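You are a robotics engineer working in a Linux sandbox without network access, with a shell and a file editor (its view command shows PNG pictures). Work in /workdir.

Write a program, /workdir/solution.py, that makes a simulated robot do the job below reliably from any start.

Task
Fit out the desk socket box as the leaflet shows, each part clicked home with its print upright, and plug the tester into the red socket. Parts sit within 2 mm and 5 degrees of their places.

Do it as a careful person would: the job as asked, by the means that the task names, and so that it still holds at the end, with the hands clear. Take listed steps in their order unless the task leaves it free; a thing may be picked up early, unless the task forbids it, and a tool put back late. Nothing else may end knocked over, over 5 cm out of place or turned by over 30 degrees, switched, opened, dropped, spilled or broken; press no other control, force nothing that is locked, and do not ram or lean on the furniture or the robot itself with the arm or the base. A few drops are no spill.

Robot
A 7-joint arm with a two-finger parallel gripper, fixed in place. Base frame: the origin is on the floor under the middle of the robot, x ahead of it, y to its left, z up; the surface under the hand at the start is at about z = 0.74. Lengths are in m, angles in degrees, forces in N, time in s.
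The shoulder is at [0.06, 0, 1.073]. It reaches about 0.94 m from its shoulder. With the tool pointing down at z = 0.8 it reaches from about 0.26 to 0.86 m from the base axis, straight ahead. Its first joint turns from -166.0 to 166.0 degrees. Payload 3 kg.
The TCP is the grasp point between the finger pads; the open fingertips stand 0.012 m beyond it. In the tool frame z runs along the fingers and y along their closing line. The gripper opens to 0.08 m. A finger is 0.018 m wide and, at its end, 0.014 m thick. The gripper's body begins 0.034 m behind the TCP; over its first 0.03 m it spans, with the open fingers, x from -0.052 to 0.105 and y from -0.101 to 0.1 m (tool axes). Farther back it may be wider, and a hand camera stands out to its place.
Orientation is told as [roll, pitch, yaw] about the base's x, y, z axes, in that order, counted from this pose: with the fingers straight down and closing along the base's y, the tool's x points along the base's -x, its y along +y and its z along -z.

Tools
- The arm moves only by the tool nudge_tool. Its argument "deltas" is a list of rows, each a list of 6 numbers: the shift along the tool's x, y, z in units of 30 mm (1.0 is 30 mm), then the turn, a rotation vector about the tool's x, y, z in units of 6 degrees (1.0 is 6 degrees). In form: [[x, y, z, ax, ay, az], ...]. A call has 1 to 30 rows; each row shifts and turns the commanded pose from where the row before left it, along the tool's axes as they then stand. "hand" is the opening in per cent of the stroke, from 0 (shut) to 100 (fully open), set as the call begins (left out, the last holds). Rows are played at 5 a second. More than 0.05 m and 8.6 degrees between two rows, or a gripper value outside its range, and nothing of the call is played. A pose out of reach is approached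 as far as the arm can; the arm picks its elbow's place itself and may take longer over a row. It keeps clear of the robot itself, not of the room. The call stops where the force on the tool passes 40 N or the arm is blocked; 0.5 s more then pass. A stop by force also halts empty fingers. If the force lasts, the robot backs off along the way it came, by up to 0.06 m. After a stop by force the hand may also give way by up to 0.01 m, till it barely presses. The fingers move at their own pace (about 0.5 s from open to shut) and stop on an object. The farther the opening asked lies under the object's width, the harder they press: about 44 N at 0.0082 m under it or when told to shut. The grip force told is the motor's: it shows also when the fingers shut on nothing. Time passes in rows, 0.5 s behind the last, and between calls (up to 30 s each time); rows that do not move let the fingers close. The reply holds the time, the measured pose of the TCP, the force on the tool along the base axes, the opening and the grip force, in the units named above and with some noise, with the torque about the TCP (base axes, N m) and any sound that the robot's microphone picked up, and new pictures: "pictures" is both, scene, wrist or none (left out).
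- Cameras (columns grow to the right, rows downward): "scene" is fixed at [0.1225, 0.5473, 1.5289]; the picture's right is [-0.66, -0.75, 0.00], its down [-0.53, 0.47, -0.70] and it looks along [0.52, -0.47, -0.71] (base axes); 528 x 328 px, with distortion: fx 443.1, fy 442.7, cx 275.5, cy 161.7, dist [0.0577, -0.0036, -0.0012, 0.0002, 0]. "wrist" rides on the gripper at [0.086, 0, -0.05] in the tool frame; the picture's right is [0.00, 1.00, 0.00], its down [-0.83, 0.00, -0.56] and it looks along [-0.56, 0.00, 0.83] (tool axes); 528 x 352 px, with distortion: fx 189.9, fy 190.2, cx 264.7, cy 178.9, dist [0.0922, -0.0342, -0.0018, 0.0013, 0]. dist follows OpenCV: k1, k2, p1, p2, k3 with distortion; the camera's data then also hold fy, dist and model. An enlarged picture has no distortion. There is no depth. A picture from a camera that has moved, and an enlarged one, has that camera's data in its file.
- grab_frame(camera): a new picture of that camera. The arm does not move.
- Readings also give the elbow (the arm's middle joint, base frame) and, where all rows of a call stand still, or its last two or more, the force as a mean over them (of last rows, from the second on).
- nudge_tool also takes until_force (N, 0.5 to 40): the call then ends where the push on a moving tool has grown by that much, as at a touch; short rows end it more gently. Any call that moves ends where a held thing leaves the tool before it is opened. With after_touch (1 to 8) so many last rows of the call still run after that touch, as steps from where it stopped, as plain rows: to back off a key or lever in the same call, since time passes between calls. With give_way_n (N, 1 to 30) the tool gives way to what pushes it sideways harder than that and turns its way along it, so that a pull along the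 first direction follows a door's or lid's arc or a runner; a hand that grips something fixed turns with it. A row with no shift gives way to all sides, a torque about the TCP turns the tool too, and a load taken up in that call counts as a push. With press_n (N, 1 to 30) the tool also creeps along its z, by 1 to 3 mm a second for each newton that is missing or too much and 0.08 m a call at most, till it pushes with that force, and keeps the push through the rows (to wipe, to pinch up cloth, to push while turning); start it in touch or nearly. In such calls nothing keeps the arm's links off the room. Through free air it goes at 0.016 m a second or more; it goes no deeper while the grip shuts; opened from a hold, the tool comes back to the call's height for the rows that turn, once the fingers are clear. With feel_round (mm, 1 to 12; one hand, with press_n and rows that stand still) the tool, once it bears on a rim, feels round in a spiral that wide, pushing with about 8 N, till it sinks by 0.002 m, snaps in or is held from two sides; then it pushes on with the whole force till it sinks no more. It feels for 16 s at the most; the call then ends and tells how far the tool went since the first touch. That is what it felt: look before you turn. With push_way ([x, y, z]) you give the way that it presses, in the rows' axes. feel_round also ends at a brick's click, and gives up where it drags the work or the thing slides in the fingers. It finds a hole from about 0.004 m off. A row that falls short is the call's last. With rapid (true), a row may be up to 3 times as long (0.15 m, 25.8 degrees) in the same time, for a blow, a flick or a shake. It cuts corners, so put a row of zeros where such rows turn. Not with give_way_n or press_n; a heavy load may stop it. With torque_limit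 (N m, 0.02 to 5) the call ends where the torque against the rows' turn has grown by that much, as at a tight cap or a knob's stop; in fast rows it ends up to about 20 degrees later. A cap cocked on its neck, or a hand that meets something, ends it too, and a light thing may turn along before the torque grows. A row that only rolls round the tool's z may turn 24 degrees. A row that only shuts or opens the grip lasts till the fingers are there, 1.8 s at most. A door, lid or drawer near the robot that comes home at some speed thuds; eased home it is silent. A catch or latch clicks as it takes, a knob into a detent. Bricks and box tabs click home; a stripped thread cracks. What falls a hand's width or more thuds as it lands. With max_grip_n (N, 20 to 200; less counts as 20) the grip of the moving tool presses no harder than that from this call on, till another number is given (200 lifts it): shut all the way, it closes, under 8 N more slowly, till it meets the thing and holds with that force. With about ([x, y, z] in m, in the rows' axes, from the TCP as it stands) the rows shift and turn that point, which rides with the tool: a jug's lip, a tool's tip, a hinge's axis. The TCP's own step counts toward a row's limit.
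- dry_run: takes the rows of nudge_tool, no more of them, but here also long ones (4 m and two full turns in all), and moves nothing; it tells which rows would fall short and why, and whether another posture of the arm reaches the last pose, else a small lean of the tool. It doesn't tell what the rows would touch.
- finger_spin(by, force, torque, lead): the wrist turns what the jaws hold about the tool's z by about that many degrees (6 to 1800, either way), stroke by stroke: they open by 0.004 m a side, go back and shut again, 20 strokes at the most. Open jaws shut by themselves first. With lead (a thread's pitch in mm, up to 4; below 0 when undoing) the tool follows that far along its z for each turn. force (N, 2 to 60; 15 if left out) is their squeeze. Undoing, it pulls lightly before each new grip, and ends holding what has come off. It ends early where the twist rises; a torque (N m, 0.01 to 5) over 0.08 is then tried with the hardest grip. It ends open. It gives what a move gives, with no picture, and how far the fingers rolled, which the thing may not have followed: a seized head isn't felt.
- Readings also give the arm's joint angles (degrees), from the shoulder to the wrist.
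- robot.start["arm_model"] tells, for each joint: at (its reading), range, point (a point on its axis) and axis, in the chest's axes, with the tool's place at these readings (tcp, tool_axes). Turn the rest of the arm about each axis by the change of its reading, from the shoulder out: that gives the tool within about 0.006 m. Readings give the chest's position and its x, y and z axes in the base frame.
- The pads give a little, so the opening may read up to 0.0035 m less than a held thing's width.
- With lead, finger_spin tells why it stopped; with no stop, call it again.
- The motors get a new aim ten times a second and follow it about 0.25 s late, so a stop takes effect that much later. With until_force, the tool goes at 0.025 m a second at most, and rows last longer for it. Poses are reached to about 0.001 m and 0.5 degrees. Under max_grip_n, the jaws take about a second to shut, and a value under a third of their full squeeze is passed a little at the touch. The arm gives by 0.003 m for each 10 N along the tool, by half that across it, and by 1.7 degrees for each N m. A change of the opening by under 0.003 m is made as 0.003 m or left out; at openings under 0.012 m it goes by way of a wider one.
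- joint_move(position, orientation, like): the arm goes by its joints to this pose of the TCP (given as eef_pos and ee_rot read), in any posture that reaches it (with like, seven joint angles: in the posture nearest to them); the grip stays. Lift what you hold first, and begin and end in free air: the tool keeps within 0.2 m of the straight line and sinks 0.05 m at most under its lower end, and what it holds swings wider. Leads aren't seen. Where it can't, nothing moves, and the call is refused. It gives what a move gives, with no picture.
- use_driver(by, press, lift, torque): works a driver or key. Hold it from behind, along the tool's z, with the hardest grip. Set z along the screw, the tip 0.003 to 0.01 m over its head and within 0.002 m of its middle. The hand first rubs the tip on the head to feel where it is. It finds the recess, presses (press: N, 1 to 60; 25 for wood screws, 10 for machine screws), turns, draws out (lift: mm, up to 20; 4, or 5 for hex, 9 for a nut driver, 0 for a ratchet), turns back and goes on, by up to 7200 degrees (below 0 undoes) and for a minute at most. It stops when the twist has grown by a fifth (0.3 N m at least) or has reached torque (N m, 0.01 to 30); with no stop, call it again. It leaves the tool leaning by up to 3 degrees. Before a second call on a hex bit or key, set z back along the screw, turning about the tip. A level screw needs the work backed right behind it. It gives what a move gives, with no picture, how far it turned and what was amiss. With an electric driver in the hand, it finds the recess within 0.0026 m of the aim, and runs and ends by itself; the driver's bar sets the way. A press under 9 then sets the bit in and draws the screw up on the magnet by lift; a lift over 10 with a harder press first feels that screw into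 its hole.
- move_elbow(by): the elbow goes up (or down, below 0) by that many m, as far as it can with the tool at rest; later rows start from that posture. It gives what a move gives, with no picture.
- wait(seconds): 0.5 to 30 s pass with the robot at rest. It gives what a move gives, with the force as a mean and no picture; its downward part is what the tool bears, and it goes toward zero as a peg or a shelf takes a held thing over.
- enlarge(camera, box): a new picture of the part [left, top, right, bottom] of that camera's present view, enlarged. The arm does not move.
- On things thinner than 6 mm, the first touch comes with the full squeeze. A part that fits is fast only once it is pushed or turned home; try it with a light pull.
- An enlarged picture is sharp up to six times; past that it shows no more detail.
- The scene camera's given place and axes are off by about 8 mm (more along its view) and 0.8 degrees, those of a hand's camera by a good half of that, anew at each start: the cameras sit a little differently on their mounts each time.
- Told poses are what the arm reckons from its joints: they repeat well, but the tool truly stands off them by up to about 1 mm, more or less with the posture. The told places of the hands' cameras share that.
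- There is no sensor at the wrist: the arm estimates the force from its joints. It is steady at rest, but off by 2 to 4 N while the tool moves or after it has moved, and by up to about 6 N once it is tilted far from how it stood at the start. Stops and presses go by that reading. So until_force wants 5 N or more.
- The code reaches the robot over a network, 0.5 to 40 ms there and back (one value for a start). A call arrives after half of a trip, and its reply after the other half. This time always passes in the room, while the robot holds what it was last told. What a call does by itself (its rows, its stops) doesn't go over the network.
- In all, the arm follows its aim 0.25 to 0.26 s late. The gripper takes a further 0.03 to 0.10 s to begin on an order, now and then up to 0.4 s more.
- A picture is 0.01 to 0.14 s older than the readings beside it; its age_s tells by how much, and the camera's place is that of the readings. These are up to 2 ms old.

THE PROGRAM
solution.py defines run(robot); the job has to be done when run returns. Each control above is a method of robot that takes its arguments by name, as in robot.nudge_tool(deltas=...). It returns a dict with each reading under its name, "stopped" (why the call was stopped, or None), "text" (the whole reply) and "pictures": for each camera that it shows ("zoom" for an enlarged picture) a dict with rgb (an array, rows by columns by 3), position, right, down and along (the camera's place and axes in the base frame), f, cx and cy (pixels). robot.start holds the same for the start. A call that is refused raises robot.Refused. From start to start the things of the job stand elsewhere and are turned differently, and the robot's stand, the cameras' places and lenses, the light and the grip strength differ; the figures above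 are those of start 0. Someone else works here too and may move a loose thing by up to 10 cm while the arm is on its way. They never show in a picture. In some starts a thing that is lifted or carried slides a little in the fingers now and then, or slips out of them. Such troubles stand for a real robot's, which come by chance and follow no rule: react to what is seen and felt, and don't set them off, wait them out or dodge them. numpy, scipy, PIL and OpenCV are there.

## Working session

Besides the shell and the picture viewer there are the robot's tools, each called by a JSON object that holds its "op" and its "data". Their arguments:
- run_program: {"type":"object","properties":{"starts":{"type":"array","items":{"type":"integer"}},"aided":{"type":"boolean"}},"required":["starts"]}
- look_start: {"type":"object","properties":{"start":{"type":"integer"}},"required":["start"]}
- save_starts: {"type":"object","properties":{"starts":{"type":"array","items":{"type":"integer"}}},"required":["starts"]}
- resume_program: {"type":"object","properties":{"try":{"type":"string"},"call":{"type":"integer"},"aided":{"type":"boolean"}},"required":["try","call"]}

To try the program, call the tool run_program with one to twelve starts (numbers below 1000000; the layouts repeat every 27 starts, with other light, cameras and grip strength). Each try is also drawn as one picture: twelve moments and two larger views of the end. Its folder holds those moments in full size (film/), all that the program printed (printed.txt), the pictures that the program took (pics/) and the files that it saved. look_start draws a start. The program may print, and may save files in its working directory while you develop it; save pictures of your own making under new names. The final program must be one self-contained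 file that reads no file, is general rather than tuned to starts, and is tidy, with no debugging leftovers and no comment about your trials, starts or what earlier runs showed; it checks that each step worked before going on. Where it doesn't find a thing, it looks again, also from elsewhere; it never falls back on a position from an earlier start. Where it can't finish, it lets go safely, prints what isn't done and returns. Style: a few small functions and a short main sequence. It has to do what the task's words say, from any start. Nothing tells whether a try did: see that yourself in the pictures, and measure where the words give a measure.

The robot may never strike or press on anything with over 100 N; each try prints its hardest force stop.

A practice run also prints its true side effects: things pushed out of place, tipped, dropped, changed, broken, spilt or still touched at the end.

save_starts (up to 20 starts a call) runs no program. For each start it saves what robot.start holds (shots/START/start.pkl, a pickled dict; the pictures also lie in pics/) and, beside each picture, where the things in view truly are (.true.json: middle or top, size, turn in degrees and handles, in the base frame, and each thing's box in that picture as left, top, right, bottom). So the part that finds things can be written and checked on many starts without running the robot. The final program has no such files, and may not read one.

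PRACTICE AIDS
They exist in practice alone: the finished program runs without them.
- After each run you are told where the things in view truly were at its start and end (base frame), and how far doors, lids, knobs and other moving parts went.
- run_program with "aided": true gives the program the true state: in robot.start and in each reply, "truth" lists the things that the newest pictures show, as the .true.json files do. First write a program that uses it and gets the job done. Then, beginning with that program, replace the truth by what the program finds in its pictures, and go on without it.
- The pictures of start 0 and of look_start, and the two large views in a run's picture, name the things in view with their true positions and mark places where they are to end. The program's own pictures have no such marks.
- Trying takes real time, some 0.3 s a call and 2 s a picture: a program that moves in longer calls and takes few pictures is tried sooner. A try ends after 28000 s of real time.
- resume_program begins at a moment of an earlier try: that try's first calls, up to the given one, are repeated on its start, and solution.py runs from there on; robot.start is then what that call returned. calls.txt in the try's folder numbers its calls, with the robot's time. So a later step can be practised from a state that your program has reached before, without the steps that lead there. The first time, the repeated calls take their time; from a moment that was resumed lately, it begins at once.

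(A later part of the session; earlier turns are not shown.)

```bash
cd /workdir && cat src/40_things.py src/50_fit.py
```

```text
# ---------------------------------------------------------------- the things (sizes in mm)

WIDE, NARROW = 18 * MM, 8 * MM
HOLE, INK, ROCKER = 0.22, (24, 24, 24), (45, 115, 68)


def rectangle(x, y, width, height):
    return np.array([[-1, -1], [1, -1], [1, 1], [-1, 1]]) * [width / 2, height / 2] + [x, y]


def disc(x, y, radius, sides=12):
    angles = np.linspace(0, 2 * np.pi, sides, endpoint=False)
    return radius * np.c_[np.cos(angles), np.sin(angles)] + [x, y]


def stack(*levels):
    """The corners of a solid, from its outlines at some heights."""
    return np.vstack([np.c_[outline, np.full(len(outline), z)] for outline, z in levels])


def chamfered(size, inset, rise):
    x, y, z = size
    full = rectangle(0, 0, x, y)
    return stack((full, z / 2), (full, rise - z / 2), (rectangle(0, 0, x - 2 * inset, y - 2 * inset), -z / 2))


def rounded(size, radius):
    octant = unit(grid([0, 1], [0, 1], [0, 1])[1:]) * radius + np.array(size) / 2 - radius
    return (SIGNS[:, None] * octant).reshape(-1, 3)


def within(outline, points):
    sides, offsets = np.roll(outline, -1, 0) - outline, points[:, None, :2] - outline
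    return (sides[:, 0] * offsets[..., 1] > sides[:, 1] * offsets[..., 0]).all(1)


def solid_edges(corners):
    """Each edge of a convex solid, with the normals of the faces that meet there."""
    hull = ConvexHull(corners)
    for face, neighbours in enumerate(hull.neighbors):
        for k, other in enumerate(neighbours):
            normals = hull.equations[[face, other], :3]
            if face < other and normals[0] @ normals[1] < 0.999:
                yield (*corners[np.delete(hull.simplices[face], k)], *normals)


class Mark:
    """A print or a hole in a thing's top. Its colour is one of its own, a shade of the thing's, or none."""

    def __init__(self, outline, colour=None, rise=0.0, sharp=True):
        self.outline, self.colour, self.rise, self.sharp = outline, colour, rise, sharp


class Thing:
    """A block with its print on top (z), reading upright along y, and its pose once it is found."""

    def __init__(self, name, size, colour, marks=(), body=None, pins=(), dark_foot=False):
        self.name, self.colour, self.marks, self.dark_foot = name, colour, marks, dark_foot
        self.half = np.array(size) / 2 * MM
        self.corners = np.vstack([SIGNS * size / 2, *pins]) * MM
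        self.pose, self.pins = None, PIN_LENGTH * MM if pins else 0
        self.long = size[0] > 200
        self.handles = [(self.half, WIDE)] + self.long * [(np.array([30.1, 12, size[2] / 2]) * MM, NARROW)]
        self.attitudes = [Q for Q in QUARTER_TURNS if Q[2, 2] > 0 or not (self.long or colour == 'wood')]
        self.lookalikes = [Q for Q in self.attitudes if abs(abs(Q[:3, :3]) @ size - size).max() < 4.5]
        self.lay_edges(size, [SIGNS * size / 2 if body is None else body, *pins])
        self.lay_skin(np.array(size, float))

    def lay_edges(self, size, solids):
        edges = [edge for solid in solids for edge in solid_edges(solid)]
        for mark in self.marks:
            loop = stack((mark.outline, size[2] / 2 + mark.rise))
            edges += [(a, b, Z, Z) for a, b in zip(loop, np.roll(loop, -1, 0)) if mark.sharp]
        rows, spacing = [], np.sqrt(max(size)) / 2
        for a, b, *normals in edges:
            count = int(np.linalg.norm(b - a) / spacing + 0.65)
            rows += [((a + (b - a) * (k + 0.5) / count) * MM, unit(b - a), *normals) for k in range(count)]
        self.edges = np.array(rows)

    def lay_skin(self, size):
        """Points all over the faces in a mixed order, with their colours."""
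        self.faces, body = [], np.array(COLOURS[self.colour], float)
        self.spacing = np.sqrt(size[0] * size[1]) / 40
        for normal in np.vstack([np.eye(3), -np.eye(3)]):
            ticks = [[n * s / 2] if n else np.linspace(1.5 - s / 2, s / 2 - 1.5, int(s / self.spacing) + 1)
                     for n, s in zip(normal, size)]
            points = np.random.default_rng(0).permutation(grid(*ticks))
            colours = np.tile(body, (len(points), 1))
            if self.dark_foot:
                colours[points[:, 2] < 0] = (73, 75, 78)
            for mark in self.marks if normal[2] > 0 else ():
                inside = within(mark.outline, points)
                colours[inside] = mark.colour * body if np.isscalar(mark.colour) else mark.colour or np.nan
                points[inside, 2] = size[2] / 2 + mark.rise
            known = ~np.isnan(colours[:, 0])
            self.faces.append((normal, points[known] * MM, colours[known]))

    def outline(self, T, margin):
        return carry(T, SIGNS * (abs(self.corners).max(0) + margin))

    def foot(self, T):
        return carry(T, self.corners)[:, 2].min()

    def resting(self, T, floor):
        """T, lifted or lowered until the thing stands on that height."""
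        return raised(T, floor - self.foot(T))


BAYS = dict(switch=(-95.0, 23.5), white=(-53.1, 46), red=(0.0, 46), charger=(41.8, 23.5), data=(83.7, 46))
JACK_HOLES = dict(yellow=(-11.2, 3.0), blue=(11.2, 3.0))
PIN_PLACES, PIN_LENGTH = (-9.5, 9.5), 19


def make_module(name, width, colour, marks, dark_foot=False):
    size = (width, 44.8, 42)
    return Thing(name, size, colour, marks, chamfered(size, 1.3, 1.9), dark_foot=dark_foot)


def make_jack(colour):
    size = (14.5, 16.6, 30.5)
    marks = [Mark(rectangle(0, 1.9, 11.6, 8.2), INK), Mark(rectangle(0, -3.75, 5.6, 3.1), INK)]
    return Thing(colour + ' jack', size, colour, marks, chamfered(size, 1, 1.5))


def make_things():
    holes = [Mark(disc(x, 0, 3.1), HOLE) for x in PIN_PLACES]
    pins = [stack((disc(x, 0, 2.4, 8), -18), (disc(x, 0, 2.4, 8), -34), (disc(x, 0, 1.2, 8), -18 - PIN_LENGTH))
            for x in PIN_PLACES]
    light = (190, 200, 190)
    return dict(
        box=Thing('box', (244, 58, 40), 'metal', [Mark(rectangle(x, 0, w, 46)) for x, w in BAYS.values()]),
        block=Thing('wooden block', (54, 44, 25), 'wood', holes),
        leaflet=Thing('leaflet', (422, 302, 3), 'paper'),
        bezel=Thing('bezel', (244, 58, 12), 'black', [Mark(rectangle(x, 0, w + 0.8, 46.6)) for x, w in BAYS.values()]),
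        white=make_module('white socket', 44.8, 'white', holes, dark_foot=True),
        red=make_module('red socket', 44.8, 'red', holes, dark_foot=True),
        data=make_module('data module', 44.8, 'cream',
                         [Mark(rectangle(x, y, 15.4, 17.4), 0.28) for x, y in JACK_HOLES.values()]
                         + [Mark(rectangle(0, -14, 22, 6), 0.72, sharp=False)]),
        charger=make_module('charger', 22.3, 'grey',
                            [Mark(rectangle(0, 10, 14, 6), (20, 25, 40)), Mark(rectangle(0, -2.8, 10, 3.6), INK),
                             Mark(rectangle(0, -13.5, 15, 5), 0.62, sharp=False)]),
        switch=make_module('switch', 22.3, 'black',
                           [Mark(rectangle(0, 0, 16, 30), ROCKER, 2), Mark(rectangle(0, 7.75, 2, 7.5), light, 2),
                            Mark(disc(0, -7.5, 3.5), light, 2), Mark(disc(0, -7.5, 2.2), ROCKER, 2, sharp=False)]),
        yellow=make_jack('yellow'),
        blue=make_jack('blue'),
        tester=Thing('tester', (38, 34, 36), 'orange',
                     [Mark(rectangle(0, 0, 29, 25), (30, 30, 30)),
                      Mark(rectangle(0, -6.25, 20, 5.5), (90, 90, 90), sharp=False)],
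                     rounded((38, 34, 36), 4.2), pins))


# ---------------------------------------------------------------- fitting models to pictures

def slack(shifts, turns, axes=np.eye(3)):
    """How firmly a fit holds to its first guess: the leeway in mm and degrees along these axes."""
    return np.kron(np.eye(2), axes.T) / np.r_[np.multiply(shifts, MM), np.radians(turns)][:, None]


FLAT = slack([30, 30, 0.5], [0.1, 0.1, 30])
FREE = slack([30, 30, 15], [20, 20, 30])
MOUNT = slack([4, 4, 4], [0.6, 0.6, 0.6])


def unhidden(origin, points, solids):
    """Which points are seen from origin past the solids, given as (pose, half size)."""
    back, halves = inverse(np.array([T for T, _ in solids])), np.array([half for _, half in solids])[:, None]
    start = carry(back, origin[None])
    way = carry(back, points) - start + 1e-9
    middle, spread = -start / way, halves / abs(way)
    enter, leave = (middle - spread).max(2), (middle + spread).min(2)
    return ~((enter < leave) & (enter < 1) & (leave > 0)).any(0)


def seen(view, thing, T, points):
    """Which of these points of the thing at T the view shows."""
    origin, reach = view.camera[:3, 3], np.linalg.norm(thing.corners, axis=1).max()
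    ray, solids = unit(T[:3, 3] - origin), [(T, np.maximum(thing.half - 2.2 * MM, 0))]
    for other, half in view.fingers + solids_of(view.eye.things, thing):
        offset = other[:3, 3] - origin
        if offset @ offset - (offset @ ray) ** 2 < (reach + np.sqrt(half @ half)) ** 2:
            solids.append((other, half))
    return view.shows(points) & unhidden(origin, points, solids)


class Edges:
    """The points of a thing's edges that a view shows, and where the picture has edges near them."""

    def __init__(self, view, thing, T):
        self.view = view
        points = carry(T, thing.edges[:, 0])
        normals = thing.edges[:, 2:] @ T[:3, :3].T
        facing = (normals * unit(view.camera[:3, 3] - points)[:, None]).sum(2)
        crease = (normals[:, 0] * normals[:, 1]).sum(1)
        drawn = (facing.min(1) < 0) | (crease < 0.5) | (crease > 0.999) & (facing[:, 0] > 0.2)
        self.model = thing.edges[(facing.max(1) > 0) & drawn & seen(view, thing, T, points)]
        self.pixel = view.pixel_size(T[:3, 3])

    def drawn(self, T):
        """The points in the picture, with the directions along and across their edges."""
        points = carry(T, self.model[:, 0])
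        uv = self.view.project(points)
        along = unit(self.view.project(points + self.model[:, 1] @ T[:3, :3].T * MM) - uv)
        return uv, along, along[:, ::-1] * [-1, 1]

    def contrast(self, T, offsets, span):
        """For each offset of the thing, how much contrast lies across its edges."""
        step = self.drawn(T)[2] * max(span / self.pixel, 0.8)
        uv = self.view.project(carry(T, self.model[:, 0]) + offsets[:, None])
        jump = np.linalg.norm(sample(self.view.image, uv + step) - sample(self.view.image, uv - step), axis=2)
        return (jump / (jump + 25)).sum(1)

    def match(self, T, reach):
        view, (uv, along, self.across) = self.view, self.drawn(T)
        self.reach = max(reach / self.pixel, 2.0)
        steps = np.arange(-np.ceil(self.reach) - 2, self.reach + 2.1, 0.5 if self.reach < 8 else 1.0)
        lines = uv[:, None] + steps[:, None] * self.across[:, None]
        profile = sample(view.image, lines + np.array([-1.5, 0, 1.5])[:, None, None, None] * along[:, None]).mean(0)
        slope = np.linalg.norm(profile[:, 2:] - profile[:, :-2], axis=2) / (steps[2] - steps[0])
        before, peak, after = slope[:, :-2], slope[:, 1:-1], slope[:, 2:]
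        places = steps[2:-2] + (steps[1] - steps[0]) / 2 * (before - after) / np.minimum(before - 2 * peak + after, -1e-6)
        merit = ((peak >= after) & (peak > before) & (peak > 2.2)) * np.sqrt(np.minimum(peak, 25))
        merit *= np.exp(-(steps[2:-2] / self.reach) ** 2 * 1.5)
        self.found = merit.max(1) > 0
        self.offset = places[np.arange(len(uv)), merit.argmax(1)] * self.found
        self.target = uv + self.offset[:, None] * self.across

    def equations(self, T, tolerance):
        """Weighted misfits, and how they change with the thing's pose and the camera's."""
        camera, points = self.view.camera, carry(T, self.model[:, 0])
        q = carry(inverse(camera), points)
        misfit = ((self.target - self.view.pixels(q)) * self.across).sum(1)
        g = np.c_[self.across, -(self.across * q[:, :2]).sum(1) / q[:, 2]] * self.view.f / q[:, 2:]
        outer = g @ camera[:3, :3].T
        noise = max(np.hypot(0.4, 0.15 * MM / self.pixel), self.reach / 5) * tolerance
        weight = self.found / np.sqrt((noise ** 2 + misfit ** 2) * (1 + len(q) / 40))
        return np.c_[outer, np.cross(points - T[:3, 3], outer), -g, -np.cross(q, g), misfit] * weight[:, None]

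    def support(self, T):
        self.match(T, 0.8 * MM)
        return self.found / (1 + (self.offset / np.hypot(0.7, 0.5 * MM / self.pixel)) ** 4)


def edges_in(views, thing, T):
    return [edges for edges in (Edges(view, thing, T) for view in views) if len(edges.model)]


def improved(T, guess, stiffness, sets, eye=None, tolerance=1.0):
    """One least-squares step for a pose and, given the eye, for that eye's correction too."""
    count, rows = 6, [edges.equations(T, tolerance) for edges in sets]
    rows.append(np.c_[stiffness, np.zeros((6, 6)), -stiffness @ step_between(guess, T)])
    if eye:
        count = 12
        rows.append(np.c_[np.zeros((6, 6)), MOUNT, -MOUNT @ step_between(np.eye(4), eye.correction)])
    rows = np.vstack(rows)
    step = np.linalg.solve(rows[:, :count].T @ rows[:, :count], rows[:, :count].T @ rows[:, 12])
    if eye:
        eye.correction = eye.correction @ moved(np.eye(4), step[6:])
    return moved(T, step[:6])


def slide(thing, T, views, reach, axes=(X, Y)):
    """T, shifted along two axes by up to reach to where the thing's edges meet the most contrast."""
    ticks = np.linspace(-reach, reach, 21)
    offsets = grid(ticks, ticks) @ axes
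    contrast = sum(edges.contrast(T, offsets, reach / 12) for edges in edges_in(views, thing, T))
    return shift(offsets[np.argmax((contrast + 1) * (1 - 0.1 * (offsets ** 2).sum(1) / reach ** 2))]) @ T


def refine(thing, guess, views, stiffness, reach=3 * MM, start=None):
    """The pose near guess at which the thing's edges lie on the pictures' edges."""
    T = guess if start is None else start
    for k, radius in enumerate(np.geomspace(reach, MM, 5)):
        if k in (0, 2):
            sets = edges_in(views, thing, T)
        for edges in sets:
            edges.match(T, radius)
        for _ in range(3):
            T = improved(T, guess, stiffness, sets)
    return T


def calibrate(thing, views):
    """Correct the camera's mount so that all views agree on the thing's pose."""
    guess = T = thing.pose
    sets = []
    for view in views:
        alone = refine(thing, slide(thing, guess, [view], 8 * MM), [view], slack([30, 30, 3], [1, 1, 5]))
        for edges in edges_in([view], thing, alone):
            edges.match(alone, MM)
            sets.append(edges)
    for tolerance in np.geomspace(10, 1, 15):
        T = improved(T, guess, slack([30, 30, 2], [0.1, 0.1, 30]), sets, views[0].eye, tolerance)
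    thing.pose = T


def skin_match(thing, T, views):
    """From 0 to 1: how well the faces show the thing's colour and print, each in its own light."""
    total, weight = 0.0, 1e-9
    for view, (normal, points, colours) in itertools.product(views, thing.faces):
        normal, middle = T[:3, :3] @ normal, carry(T, normal[None] * thing.half)[0]
        facing, pixel = normal @ unit(view.camera[:3, 3] - middle), view.pixel_size(middle)
        if facing < 0.15:
            continue
        share = min(1, facing * (thing.spacing * MM / pixel) ** 2)
        points = carry(T, points[:int(len(points) * share) + 1])
        shown = np.flatnonzero(seen(view, thing, T, points))
        if len(shown) > 5:
            uv, colours = view.project(points[shown]), colours[shown]
            found, plain = sample(view.image, uv) * view.eye.balance, (colours == COLOURS[thing.colour]).all(1)
            light = np.clip(np.median(found.sum(1) / colours.sum(1)), 0.2 + 0.35 * max(normal[2], 0), 1.6)
            error = np.log((found + 25) / (light * colours + 25))
            error -= np.clip(np.median(error, axis=0), -0.4, 0.4)
            match = 1 / (1 + ((error - 0.6 * error.mean(1, keepdims=True)) ** 2).sum(1) / 0.2 ** 2)
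            hue = sample(view.likeness(thing.colour), uv)[plain].mean() if plain.any() and normal[2] > 0.7 else 0.8
            area = facing / share / pixel
            total, weight = total + area * match.sum() * (0.3 + 0.7 * hue), weight + area * len(shown)
    return total / weight


def edge_match(thing, T, views):
    """From 0 to 1: the share of the thing's edges that the pictures bear out."""
    sets = edges_in(views, thing, T)
    return sum(edges.support(T).sum() for edges in sets) / (sum(len(edges.model) for edges in sets) + 3)


def quality(thing, T, views):
    """From 0 to 1: how well the thing at T explains the pictures."""
    return edge_match(thing, T, views) ** 0.5 * skin_match(thing, T, views) ** 0.5


def best_of(thing, poses, views):
    return max(((quality(thing, T, views), T) for T in poses), key=lambda fit: fit[0])


def right_way_round(thing, T, views, stiffness=FLAT):
    """The quality and pose of the best among the attitudes that have about the same outline as T."""
    poses = [thing.resting(T @ Q, thing.foot(T)) for Q in thing.lookalikes]
    return best_of(thing, [refine(thing, T, views, stiffness, 4 * MM) for T in poses], views)


def colour_map(view, thing, places, floor, top):
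    """How much each place seems covered by the thing, with its top at that height, and whether the view tells."""
    like = view.likeness(thing.colour)
    low, high = (np.c_[places, np.full(len(places), z)] for z in (floor, top))
    covered = 1 - 0.6 * sample(view.likeness('desk'), view.project(low))
    screens = view.fingers + solids_of(other for other in view.eye.things if other.colour == 'paper')
    return sample(like, view.project(high)) * covered, view.shows(high, screens)


def footprint_kernel(thing, half, yaw, cell):
    count = int((np.hypot(*half[:2]) + 8 * MM) / cell)
    ticks = np.arange(-count, count + 1) * cell
    local = abs(grid(ticks, ticks) @ turn(Z, yaw)[:2, :2])
    outside = (local - half[:2]).max(1)
    inner = np.clip(0.5 - outside / cell, 0, 1)
    ring = (1 - inner) * (outside < 7 * MM)
    if any(mark.colour is None for mark in thing.marks):
        inner *= outside > -6 * MM
    return (inner / inner.sum() - ring / ring.sum()).reshape(len(ticks), -1).astype(np.float32)


def footprints(thing, views, centre, radius, floor, count):
    """The likeliest poses of a thing that rests on the floor height, by its colour alone."""
    cell, yaws = (3 * MM, np.arange(0, 180, 2.5)) if thing.long else (2 * MM, np.arange(0, 180, 11.25))
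    ticks = np.arange(-radius - thing.half.max(), radius + thing.half.max(), cell)
    places, peaks = grid(ticks, ticks) + centre[:2], []
    free = np.ones(len(places), bool)
    for T, half in solids_of(views[0].eye.things, thing):
        free &= (abs(carry(inverse(T), np.c_[places, np.full(len(places), floor + 6 * MM)])) > half + 2 * MM).any(1)
    for attitude in {abs(Q[2, :3]).argmax(): Q for Q in thing.attitudes}.values():
        half = abs(attitude[:3, :3]) @ thing.half
        top = floor + 2 * half[2]
        maps = [colour_map(view, thing, places, floor, top) for view in views]
        filled = sum(like * shown for like, shown in maps) / np.maximum(sum(shown for _, shown in maps), 1)
        filled = (filled * free).reshape(len(ticks), -1).astype(np.float32)
        if not thing.long and thing.colour != 'black':
            filled = cv2.morphologyEx(filled, cv2.MORPH_CLOSE, cv2.getStructuringElement(cv2.MORPH_ELLIPSE, (11, 11)))
        scores = np.array([cv2.filter2D(filled, -1, footprint_kernel(thing, half, yaw, cell)).ravel() for yaw in yaws])
        best = scores.max(0)
        for _ in range(count):
            k = best.argmax()
            peaks.append((best[k], shift([*places[k], floor + half[2]]) @ turn(Z, yaws[scores[:, k].argmax()]) @ attitude))
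            best[np.linalg.norm(places - places[k], axis=1) < 0.02] = -1
    return [T for score, T in sorted(peaks, key=lambda peak: -peak[0])[:count] if score > 0.1]


def search(thing, views, centre, radius, floor):
    """The quality and pose of the thing, if it rests on the floor height within radius of centre."""
    fits = []
    for T in footprints(thing, views, centre, radius, floor, 3 if thing.long else 5):
        near = sorted(views, key=lambda view: view.pixel_size(T[:3, 3]) / (view.shows(thing.outline(T, 0)).mean() + 0.01))[:2]
        for start in [T, T @ turn(Z, 180)] if thing.long else [T]:
            start = slide(thing, start, near, (18 if thing.long else 6) * MM)
            fits.append((*best_of(thing, [refine(thing, start, near, FLAT)], near), near))
    fits.sort(key=lambda fit: -fit[0])
    fits = [right_way_round(thing, T, near) for score, T, near in fits[:2] if score > 0.7 * fits[0][0]]
    return max(fits, key=lambda fit: fit[0], default=(0.0, None))


def leaning_pose(leaflet, box, view):
    """The quality and pose of the leaflet, which leans back from a line on the desk behind the box."""
    x, y, yaw = grid(np.arange(-0.3, 0.3, 0.012), np.arange(0.1, 0.4, 0.008), np.arange(-24, 25, 3)).T
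    feet = box.pose @ shift(np.c_[x, y, np.full(len(x), -box.half[2])]) @ turn(Z, yaw)
    poses, rim, score = feet @ turn(X, 60) @ shift(leaflet.half[1] * Y), leaflet.edges[::7, 0] * [1, 1, 0], 0
    for side in (-1, 1):
        points = carry(poses, rim * (1 + side * 7 * MM / leaflet.half))
        paper = sample(view.likeness('paper') - view.likeness('desk'), view.project(points))
        score -= side * (paper * view.shows(points, view.fingers)).sum(1)
    T = refine(leaflet, poses[score.argmax()], [view], FLAT, 10 * MM)
    return edge_match(leaflet, T, [view]), T
```

```bash
cd /workdir && cat src/60_desk.py src/70_plan.py src/80_cell.py
```

```text
# ---------------------------------------------------------------- room on the desk

def body_points():
    """Points on the underside of the gripper's body, its side box and its camera, in the tool's frame."""
    pieces = [([(-22, -34), (0, -34), (22, -34), *grid([-32, 32], [-50, -72, -95])], np.linspace(-103, 103, 17)),
              ([(-40, -43), (-52, -43), (-52, -61), (-52, -80)], (-17, 0, 17)),
              ([(97, -49), (107, -66), (78, -62), (88, -80), (55, -76)], (-22, 0, 22))]
    return np.array([(x, y, z) for section, across in pieces for x, z in section for y in across]) * MM


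def finger_points(width):
    x, y, z, side = grid([-1, 0, 1], [0, 0.5, 1], [12, 5, -2, -9, -17, -25, -34], [-1, 1]).T
    root = np.clip((4 - z) / 38, 0, 1)
    return np.c_[x * (9 + 3 * root), side * (y * (14 + 12 * root) + width / 2 / MM), z] * MM


BODY = body_points()
ARM_RADIUS = 0.06


class Desk:
    """The desk's height, the things on it, and a map of where it is bare (above 0) or cluttered (below)."""
    CELL = 3 * MM
    TICKS = np.arange(-270, 271) * CELL

    def __init__(self, things):
        self.things, self.height, self.frame, self.walls = things, DESK_GUESS, np.eye(4), []
        self.bare = np.zeros((len(self.TICKS),) * 2, np.float32)

    def settle_on(self, box):
        self.frame = raised(box.pose, -box.half[2])
        self.height = self.frame[2, 3]

    def note(self, view):
        points = carry(self.frame, grid(self.TICKS, self.TICKS, [2 * MM]))
        shown = view.shows(points, view.fingers + [(T, half + 4 * MM) for T, half in solids_of(self.things)])
        bare = sample(view.bare_desk(), view.project(points[shown]))
        self.bare.ravel()[shown] = self.bare.ravel()[shown] / 2 + bare - 0.5

    def bareness(self, points):
        local = (points - self.frame[:3, 3]) @ self.frame[:3, :3]
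        return sample(self.bare, (local[..., 1::-1] - self.TICKS[0]) / self.CELL)

    def find_walls(self):
        """A wall may stand wherever the desk is not seen to go on, but for the robot's side."""
        self.walls = []
        for axis, side in ((0, -1), (0, 1), (1, 1)):
            bare, cluttered = (self.bare > 0.2).sum(1 - axis), (self.bare < -0.2).sum(1 - axis)
            extent = (side * self.TICKS)[(bare > 15) & (bare > cluttered)].max(initial=0.3)
            self.walls.append((self.frame @ shift(np.eye(3)[axis] * side * (extent + 1)), np.ones(3)))

    def obstacles(self, but):
        """The solids to keep clear of. The leaflet counts with the space behind it."""
        solids = list(self.walls)
        for thing in self.things:
            if thing is not but and thing.pose is not None:
                low, high = thing.corners.min(0), thing.corners.max(0)
                if thing.name == 'leaflet':
                    low, high = low - [0.01, 0, 0.15], high + [0.01, 0.01, 0.003]
                if thing.name == 'box':
                    low, high = low - 4 * MM * X, high + 4 * MM * X
                solids.append((thing.pose @ shift((low + high) / 2), (high - low) / 2))
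        return solids

    def distances(self, points, but=None):
        """From each point to the desk's top and to each obstacle near by, along a new first axis."""
        result, flat = [points[..., 2] - self.height], points.reshape(-1, 3)
        middle, spread = flat.mean(0), np.linalg.norm(np.ptp(flat, axis=0)) / 2 + 0.1
        for T, half in self.obstacles(but):
            if np.linalg.norm(T[:3, 3] - middle) < spread + np.linalg.norm(half):
                beyond = np.maximum(abs((points - T[:3, 3]) @ T[:3, :3]) - half, 0)
                result.append(np.sqrt((beyond ** 2).sum(-1)))
        return np.array(result)

    def crowding(self, tools, width, thing):
        """For each tool pose, a cost that grows as the hand nears anything but the thing it is for."""
        fingers = carry(tools, finger_points(width))
        room = np.minimum(self.distances(fingers, thing).min(-1, keepdims=True).reshape(-1, len(tools)), 1)
        body = self.distances(carry(tools, BODY), thing).min(-1) - 3 * MM
        cost = np.exp(-room / (3 * MM)).sum(0) + 2 * np.exp(-body / (8 * MM)).sum(0)
        on_clutter = ((self.bareness(fingers) < -0.2) & (fingers[..., 2] < self.height + 9 * MM)).any(1)
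        blocked = (room[0] < 1.5 * MM) | (room[1:] < 1.2 * MM).any(0) | (body < 3 * MM).any(0)
        return np.where(blocked, np.inf, cost + 4 * on_clutter)


# ---------------------------------------------------------------- planning a move of one part

PAD = grid(np.linspace(-7.5, 7.5, 5), [0], np.linspace(-6.5, 10.5, 6)) * MM
TILTS = (0, 10, -10, 20, -20, 30, -30, 40, -40, 45, 50)
Plan = collections.namedtuple('Plan', 'cost grip span opening goal')
Goal = collections.namedtuple('Goal', 'pose cost host entry', defaults=(0, None, 0))


def levelled(T):
    """The four quarter turns that bring a frame's z nearest to upright."""
    return QUARTER_TURNS[np.argsort(-(T @ QUARTER_TURNS)[:, 2, 2], kind='stable')[:4]]


def tilt_of(tool):
    return np.degrees(np.arctan2(tool[..., 2, 0], -tool[..., 2, 2]))


def grasps(thing, T):
    """For each attitude of the hand to a thing at T, a plan with a choice of grips: tool poses in its frame."""
    for Q, (half, play) in itertools.product(levelled(T), thing.handles):
        half = half @ abs(Q[:3, :3])
        if half[1] > 0.031:
            continue
        along = np.linspace(-1, 1, 7) * min(half[0] * 0.75, 15 * MM)
        places = grid(along, [0], half[2] + np.arange(-12, 8, 1.5) * MM)
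        for tilt in TILTS:
            grips = shift(places) @ hand_turn(0, tilt)
            overlap = (np.clip((half - abs(carry(grips, PAD))) / (3 * MM) + 0.5, 0, 1)).prod(2).mean(1)
            roomy = (abs(carry(grips, BODY)) > half + 5 * MM).any(2).all(1) & (overlap > 0.15)
            costs = 2.5 * (1 - np.minimum(overlap / 0.8, 1)) ** 2 + (places[:, 0] / 0.025) ** 2 + (tilt / 60) ** 2
            if roomy.any():
                yield Plan(costs[roomy] + 3 * abs(Q[2, 1]), Q @ grips[roomy], 2 * half[1], 2 * half[1] + play, None)


class Planner:
    """Chooses how to take a part, and where to put it next."""

    def __init__(self, kinematics, desk):
        self.kinematics, self.desk = kinematics, desk

    def strain(self, tool, thing):
        """The cost of the arm's posture at this tool pose and above it."""
        posture, low = self.kinematics.solve(tool)
        if posture is None:
            return np.inf
        above, high = self.kinematics.solve(raised(tool, 0.09), posture)
        room = self.desk.distances(self.kinematics.forward(posture[None])[1][0], thing).min() - ARM_RADIUS
        if above is None or abs(above - posture).max() > 50 or room < 0.015:
            return np.inf
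        return (low + high) / 4 + np.exp(-room / 0.02)

    def picks(self, thing, T):
        """The ways to take the thing at T, cheapest first."""
        found = []
        for pick in grasps(thing, T):
            for opening, extra in ((pick.opening, 0), (pick.span + NARROW, 0.5)):
                total = pick.cost + extra + self.desk.crowding(T @ pick.grip, opening, thing)
                if total.min() < 4:
                    break
            if np.isfinite(total.min()):
                strain = self.strain(T @ pick.grip[total.argmin()], thing)
                found.append(pick._replace(cost=total + strain, opening=opening))
        return sorted((pick for pick in found if np.isfinite(pick.cost.min())), key=lambda pick: pick.cost.min())

    def best(self, thing, picks, goals, tilts=(-50, 50)):
        """The cheapest plan that takes the thing to one of the goals, or None."""
        best = Plan(np.inf, None, 0, 0, None)
        for pick, goal in sorted(itertools.product(picks, goals), key=lambda pair: pair[0].cost.min() + pair[1].cost):
            if pick.cost.min() + goal.cost >= best.cost:
                break
            tools = goal.pose @ pick.grip
            if tilts[0] - 1 <= tilt_of(tools[0]) <= tilts[1] + 1 and abs(tools[0, 2, 1]) < 0.5:
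                total = pick.cost + goal.cost + self.desk.crowding(tools, pick.span + NARROW, thing)
                k = total.argmin()
                if total[k] < best.cost:
                    plan = pick._replace(cost=total[k] + self.strain(tools[k], thing), grip=pick.grip[k], goal=goal)
                    best = plan if plan.cost < best.cost else best
        return best if best.goal else None

    def stands(self, thing, T, block):
        """Goals on the block at which the thing is a quarter turn nearer to upright. Pins go into its holes."""
        top = block.pose @ shift(block.half[2] * Z)
        if T[2, 2] < -0.7:
            return [Goal(thing.resting(top @ turn(Z, yaw) @ turn(axis, 90), top[2, 3]), 0, block)
                    for yaw in range(0, 360, 30) for axis in (X, Y)]
        return [Goal(top @ turn(Z, yaw) @ shift(thing.half[2] * Z), 0, block, thing.pins)
                for yaw in range(0, 360, 180 if thing.pins else 30)]

    def spots(self, thing, T):
        """Goals on bare desk, in easy reach, at which the thing rests on the same side as at T."""
        side, goals = inverse(levelled(T)[0]), []
        radii, angles = grid(np.arange(0.42, 0.71, 0.04), np.arange(-60, 105, 4)).T
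        places = self.kinematics.shoulder * [1, 1, 0] + radii[:, None] * turn(Z, angles)[:, :3, 0]
        half = abs(side[:3, :3]) @ thing.half
        patch = grid(*(np.linspace(-h - 0.025, h + 0.025, int(h / 0.004) + 9) for h in half[:2]), [0])
        for yaw in range(0, 360, 30):
            flat = shift(places + self.desk.height * Z) @ turn(Z, yaw)
            fits = (self.desk.bareness(carry(flat, patch)) > 0.2).all(1)
            if fits.any():
                room = self.desk.distances(carry(flat[fits], patch[::3]), thing)[1:].min((0, 2), initial=1)
                costs = 4 * np.exp(-room / 0.03) + 2 * np.linalg.norm(places[fits, :2] - T[:2, 3], axis=1)
                costs += ((radii[fits] - 0.58) / 0.1) ** 2
                goals += [Goal(thing.resting(flat[fits][k] @ side, self.desk.height), costs[k])
                          for k in np.argsort(costs)[:3] if room[k] > 0]
        return goals

    def onward(self, thing, T, picks, homes, block):
        """A plan that fits the thing if it stands upright at T, or else turns it up on the block."""
        if T[2, 2] > 0.7:
            return self.best(thing, picks, homes, (-10, 20))
        return self.best(thing, picks, self.stands(thing, T, block))

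    def next_move(self, thing, homes, block):
        """The plan for the thing as it lies. Where it lies badly, it is first moved to a better spot."""
        picks = self.picks(thing, thing.pose)
        direct = self.onward(thing, thing.pose, picks, homes, block)
        if direct and direct.cost < 6:
            return direct
        spots = self.spots(thing, thing.pose)
        for _ in range(12):
            aside = self.best(thing, picks[:4], spots)
            if not aside:
                break
            then = self.onward(thing, aside.goal.pose, self.picks(thing, aside.goal.pose), homes, block)
            if then and then.cost < min(6.5, direct.cost - 1.5 if direct else np.inf):
                return aside
            spots = [spot for spot in spots if gap(spot.pose, aside.goal.pose)[1] > 1]
        if not direct:
            raise Setback(f'there is no way to take the {thing.name}')
        return direct


# ---------------------------------------------------------------- getting about

class Cell:
    """The robot at its desk."""

    def __init__(self, robot):
        self.things = make_things()
        self.arm = Arm(robot)
        self.eye = Eye(robot, self.arm, self.things.values())
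        self.desk = Desk(self.things.values())
        self.kinematics = self.arm.kinematics
        self.planner = Planner(self.kinematics, self.desk)
        self.held, self.grip = None, None
        self.fixed = [self.things['box'], self.things['leaflet']]
        scene = camera_pose(robot.start['pictures']['scene'])
        self.work_bearing = bearing(scene[:3, 3] - scene[:3, 2] * (scene[2, 3] - DESK_GUESS) / scene[2, 2]
                                    - self.kinematics.shoulder)

    def loose(self):
        return [thing for thing in self.things.values() if thing not in self.fixed and thing is not self.held]

    def hand_points(self):
        load = [carry(inverse(self.grip), self.held.corners)] if self.held else []
        return np.vstack([BODY, finger_points(self.arm.width), *load])

    def room(self, postures):
        """The least distance of the arm, the hand and its load from anything, at each posture."""
        tools, balls = self.kinematics.forward(postures)
        return np.minimum(self.desk.distances(carry(tools, self.hand_points()), self.held).min((0, 2)),
                          self.desk.distances(balls, self.held).min((0, 2)) - ARM_RADIUS)

    def aloft(self, tool, height):
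        return raised(tool, max(0, self.desk.height + height - carry(tool, self.hand_points())[:, 2].min()))

    def drawn_in(self, tool):
        angle = bearing(tool[:3, 3] - self.kinematics.shoulder)
        place = self.kinematics.shoulder * [1, 1, 0] + 0.5 * turn(Z, angle)[:3, 0] + (self.desk.height + 0.25) * Z
        return shift(place) @ hand_turn(bearing(tool[:3, 1]) - 90)


def swing_is_clear(cell, start, end):
    postures = np.linspace(start, end, 24)
    path = cell.kinematics.forward(postures)[0][:, :3, 3]
    stray = np.linalg.norm(path - np.linspace(path[0], path[-1], 24), axis=1).max()
    room = cell.room(postures)
    return stray < 0.19 and path[:, 2].min() > min(path[[0, -1], 2]) - 0.04 and room.min() > min(0.022, *room[[0, -1]] - MM)


def route(cell, target):
    """Poses and postures that lead from above the hand to above the target, clear of everything."""
    here, solve = cell.arm.aim, cell.kinematics.solve
    final = solve(target)[0]
    for detour, height in itertools.product((0, 1, 2), (0.085, 0.12, 0.17)):
        start, end = cell.aloft(here, height), cell.aloft(target, height)
        between = [[], [cell.drawn_in(moved(start, step_between(start, end) / 2))],
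                   [cell.drawn_in(start), cell.drawn_in(end)]][detour]
        postures = [solve(start, cell.arm.posture)[0], *(solve(T)[0] for T in between), solve(end, final)[0]]
        if not detour and postures[0] is None:
            start, postures[0] = here, cell.arm.posture
        if all(q is not None for q in postures) and all(swing_is_clear(cell, *pair) for pair in zip(postures, postures[1:])):
            return [start, *between, end], postures
    raise Setback('there is no clear way for the arm')


def travel(cell, target):
    """Up, across and down to the target."""
    arm, (poses, postures) = cell.arm, route(cell, target)
    moves = [lambda: gap(arm.aim, poses[0])[0] < MM or arm.glide(poses[0]),
             *(lambda T=T, q=q: arm.swing(T, q) for T, q in zip(poses[1:], postures[1:])),
             lambda: gap(arm.aim, target)[0] < MM or arm.glide(target)]
    if not all(move() for move in moves):
        raise Setback(f'the arm was stopped: {arm.stopped}')


def go_to_any(cell, tools, costs):
    """Travel to the tool pose that costs least, counting the arm's strain and its way."""
    choices = []
    for tool, cost in zip(tools, costs):
        posture, strain = cell.kinematics.solve(tool) if np.isfinite(cost) else (None, cost)
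        if posture is not None and cell.room(posture[None])[0] > 0.03:
            choices.append((cost + strain / 2 + abs(posture - cell.arm.posture).max() / 250, tool))
    for _, tool in sorted(choices, key=lambda choice: choice[0])[:3]:
        try:
            return travel(cell, tool)
        except Setback:
            continue
    raise Setback('no viewpoint is in reach')
```

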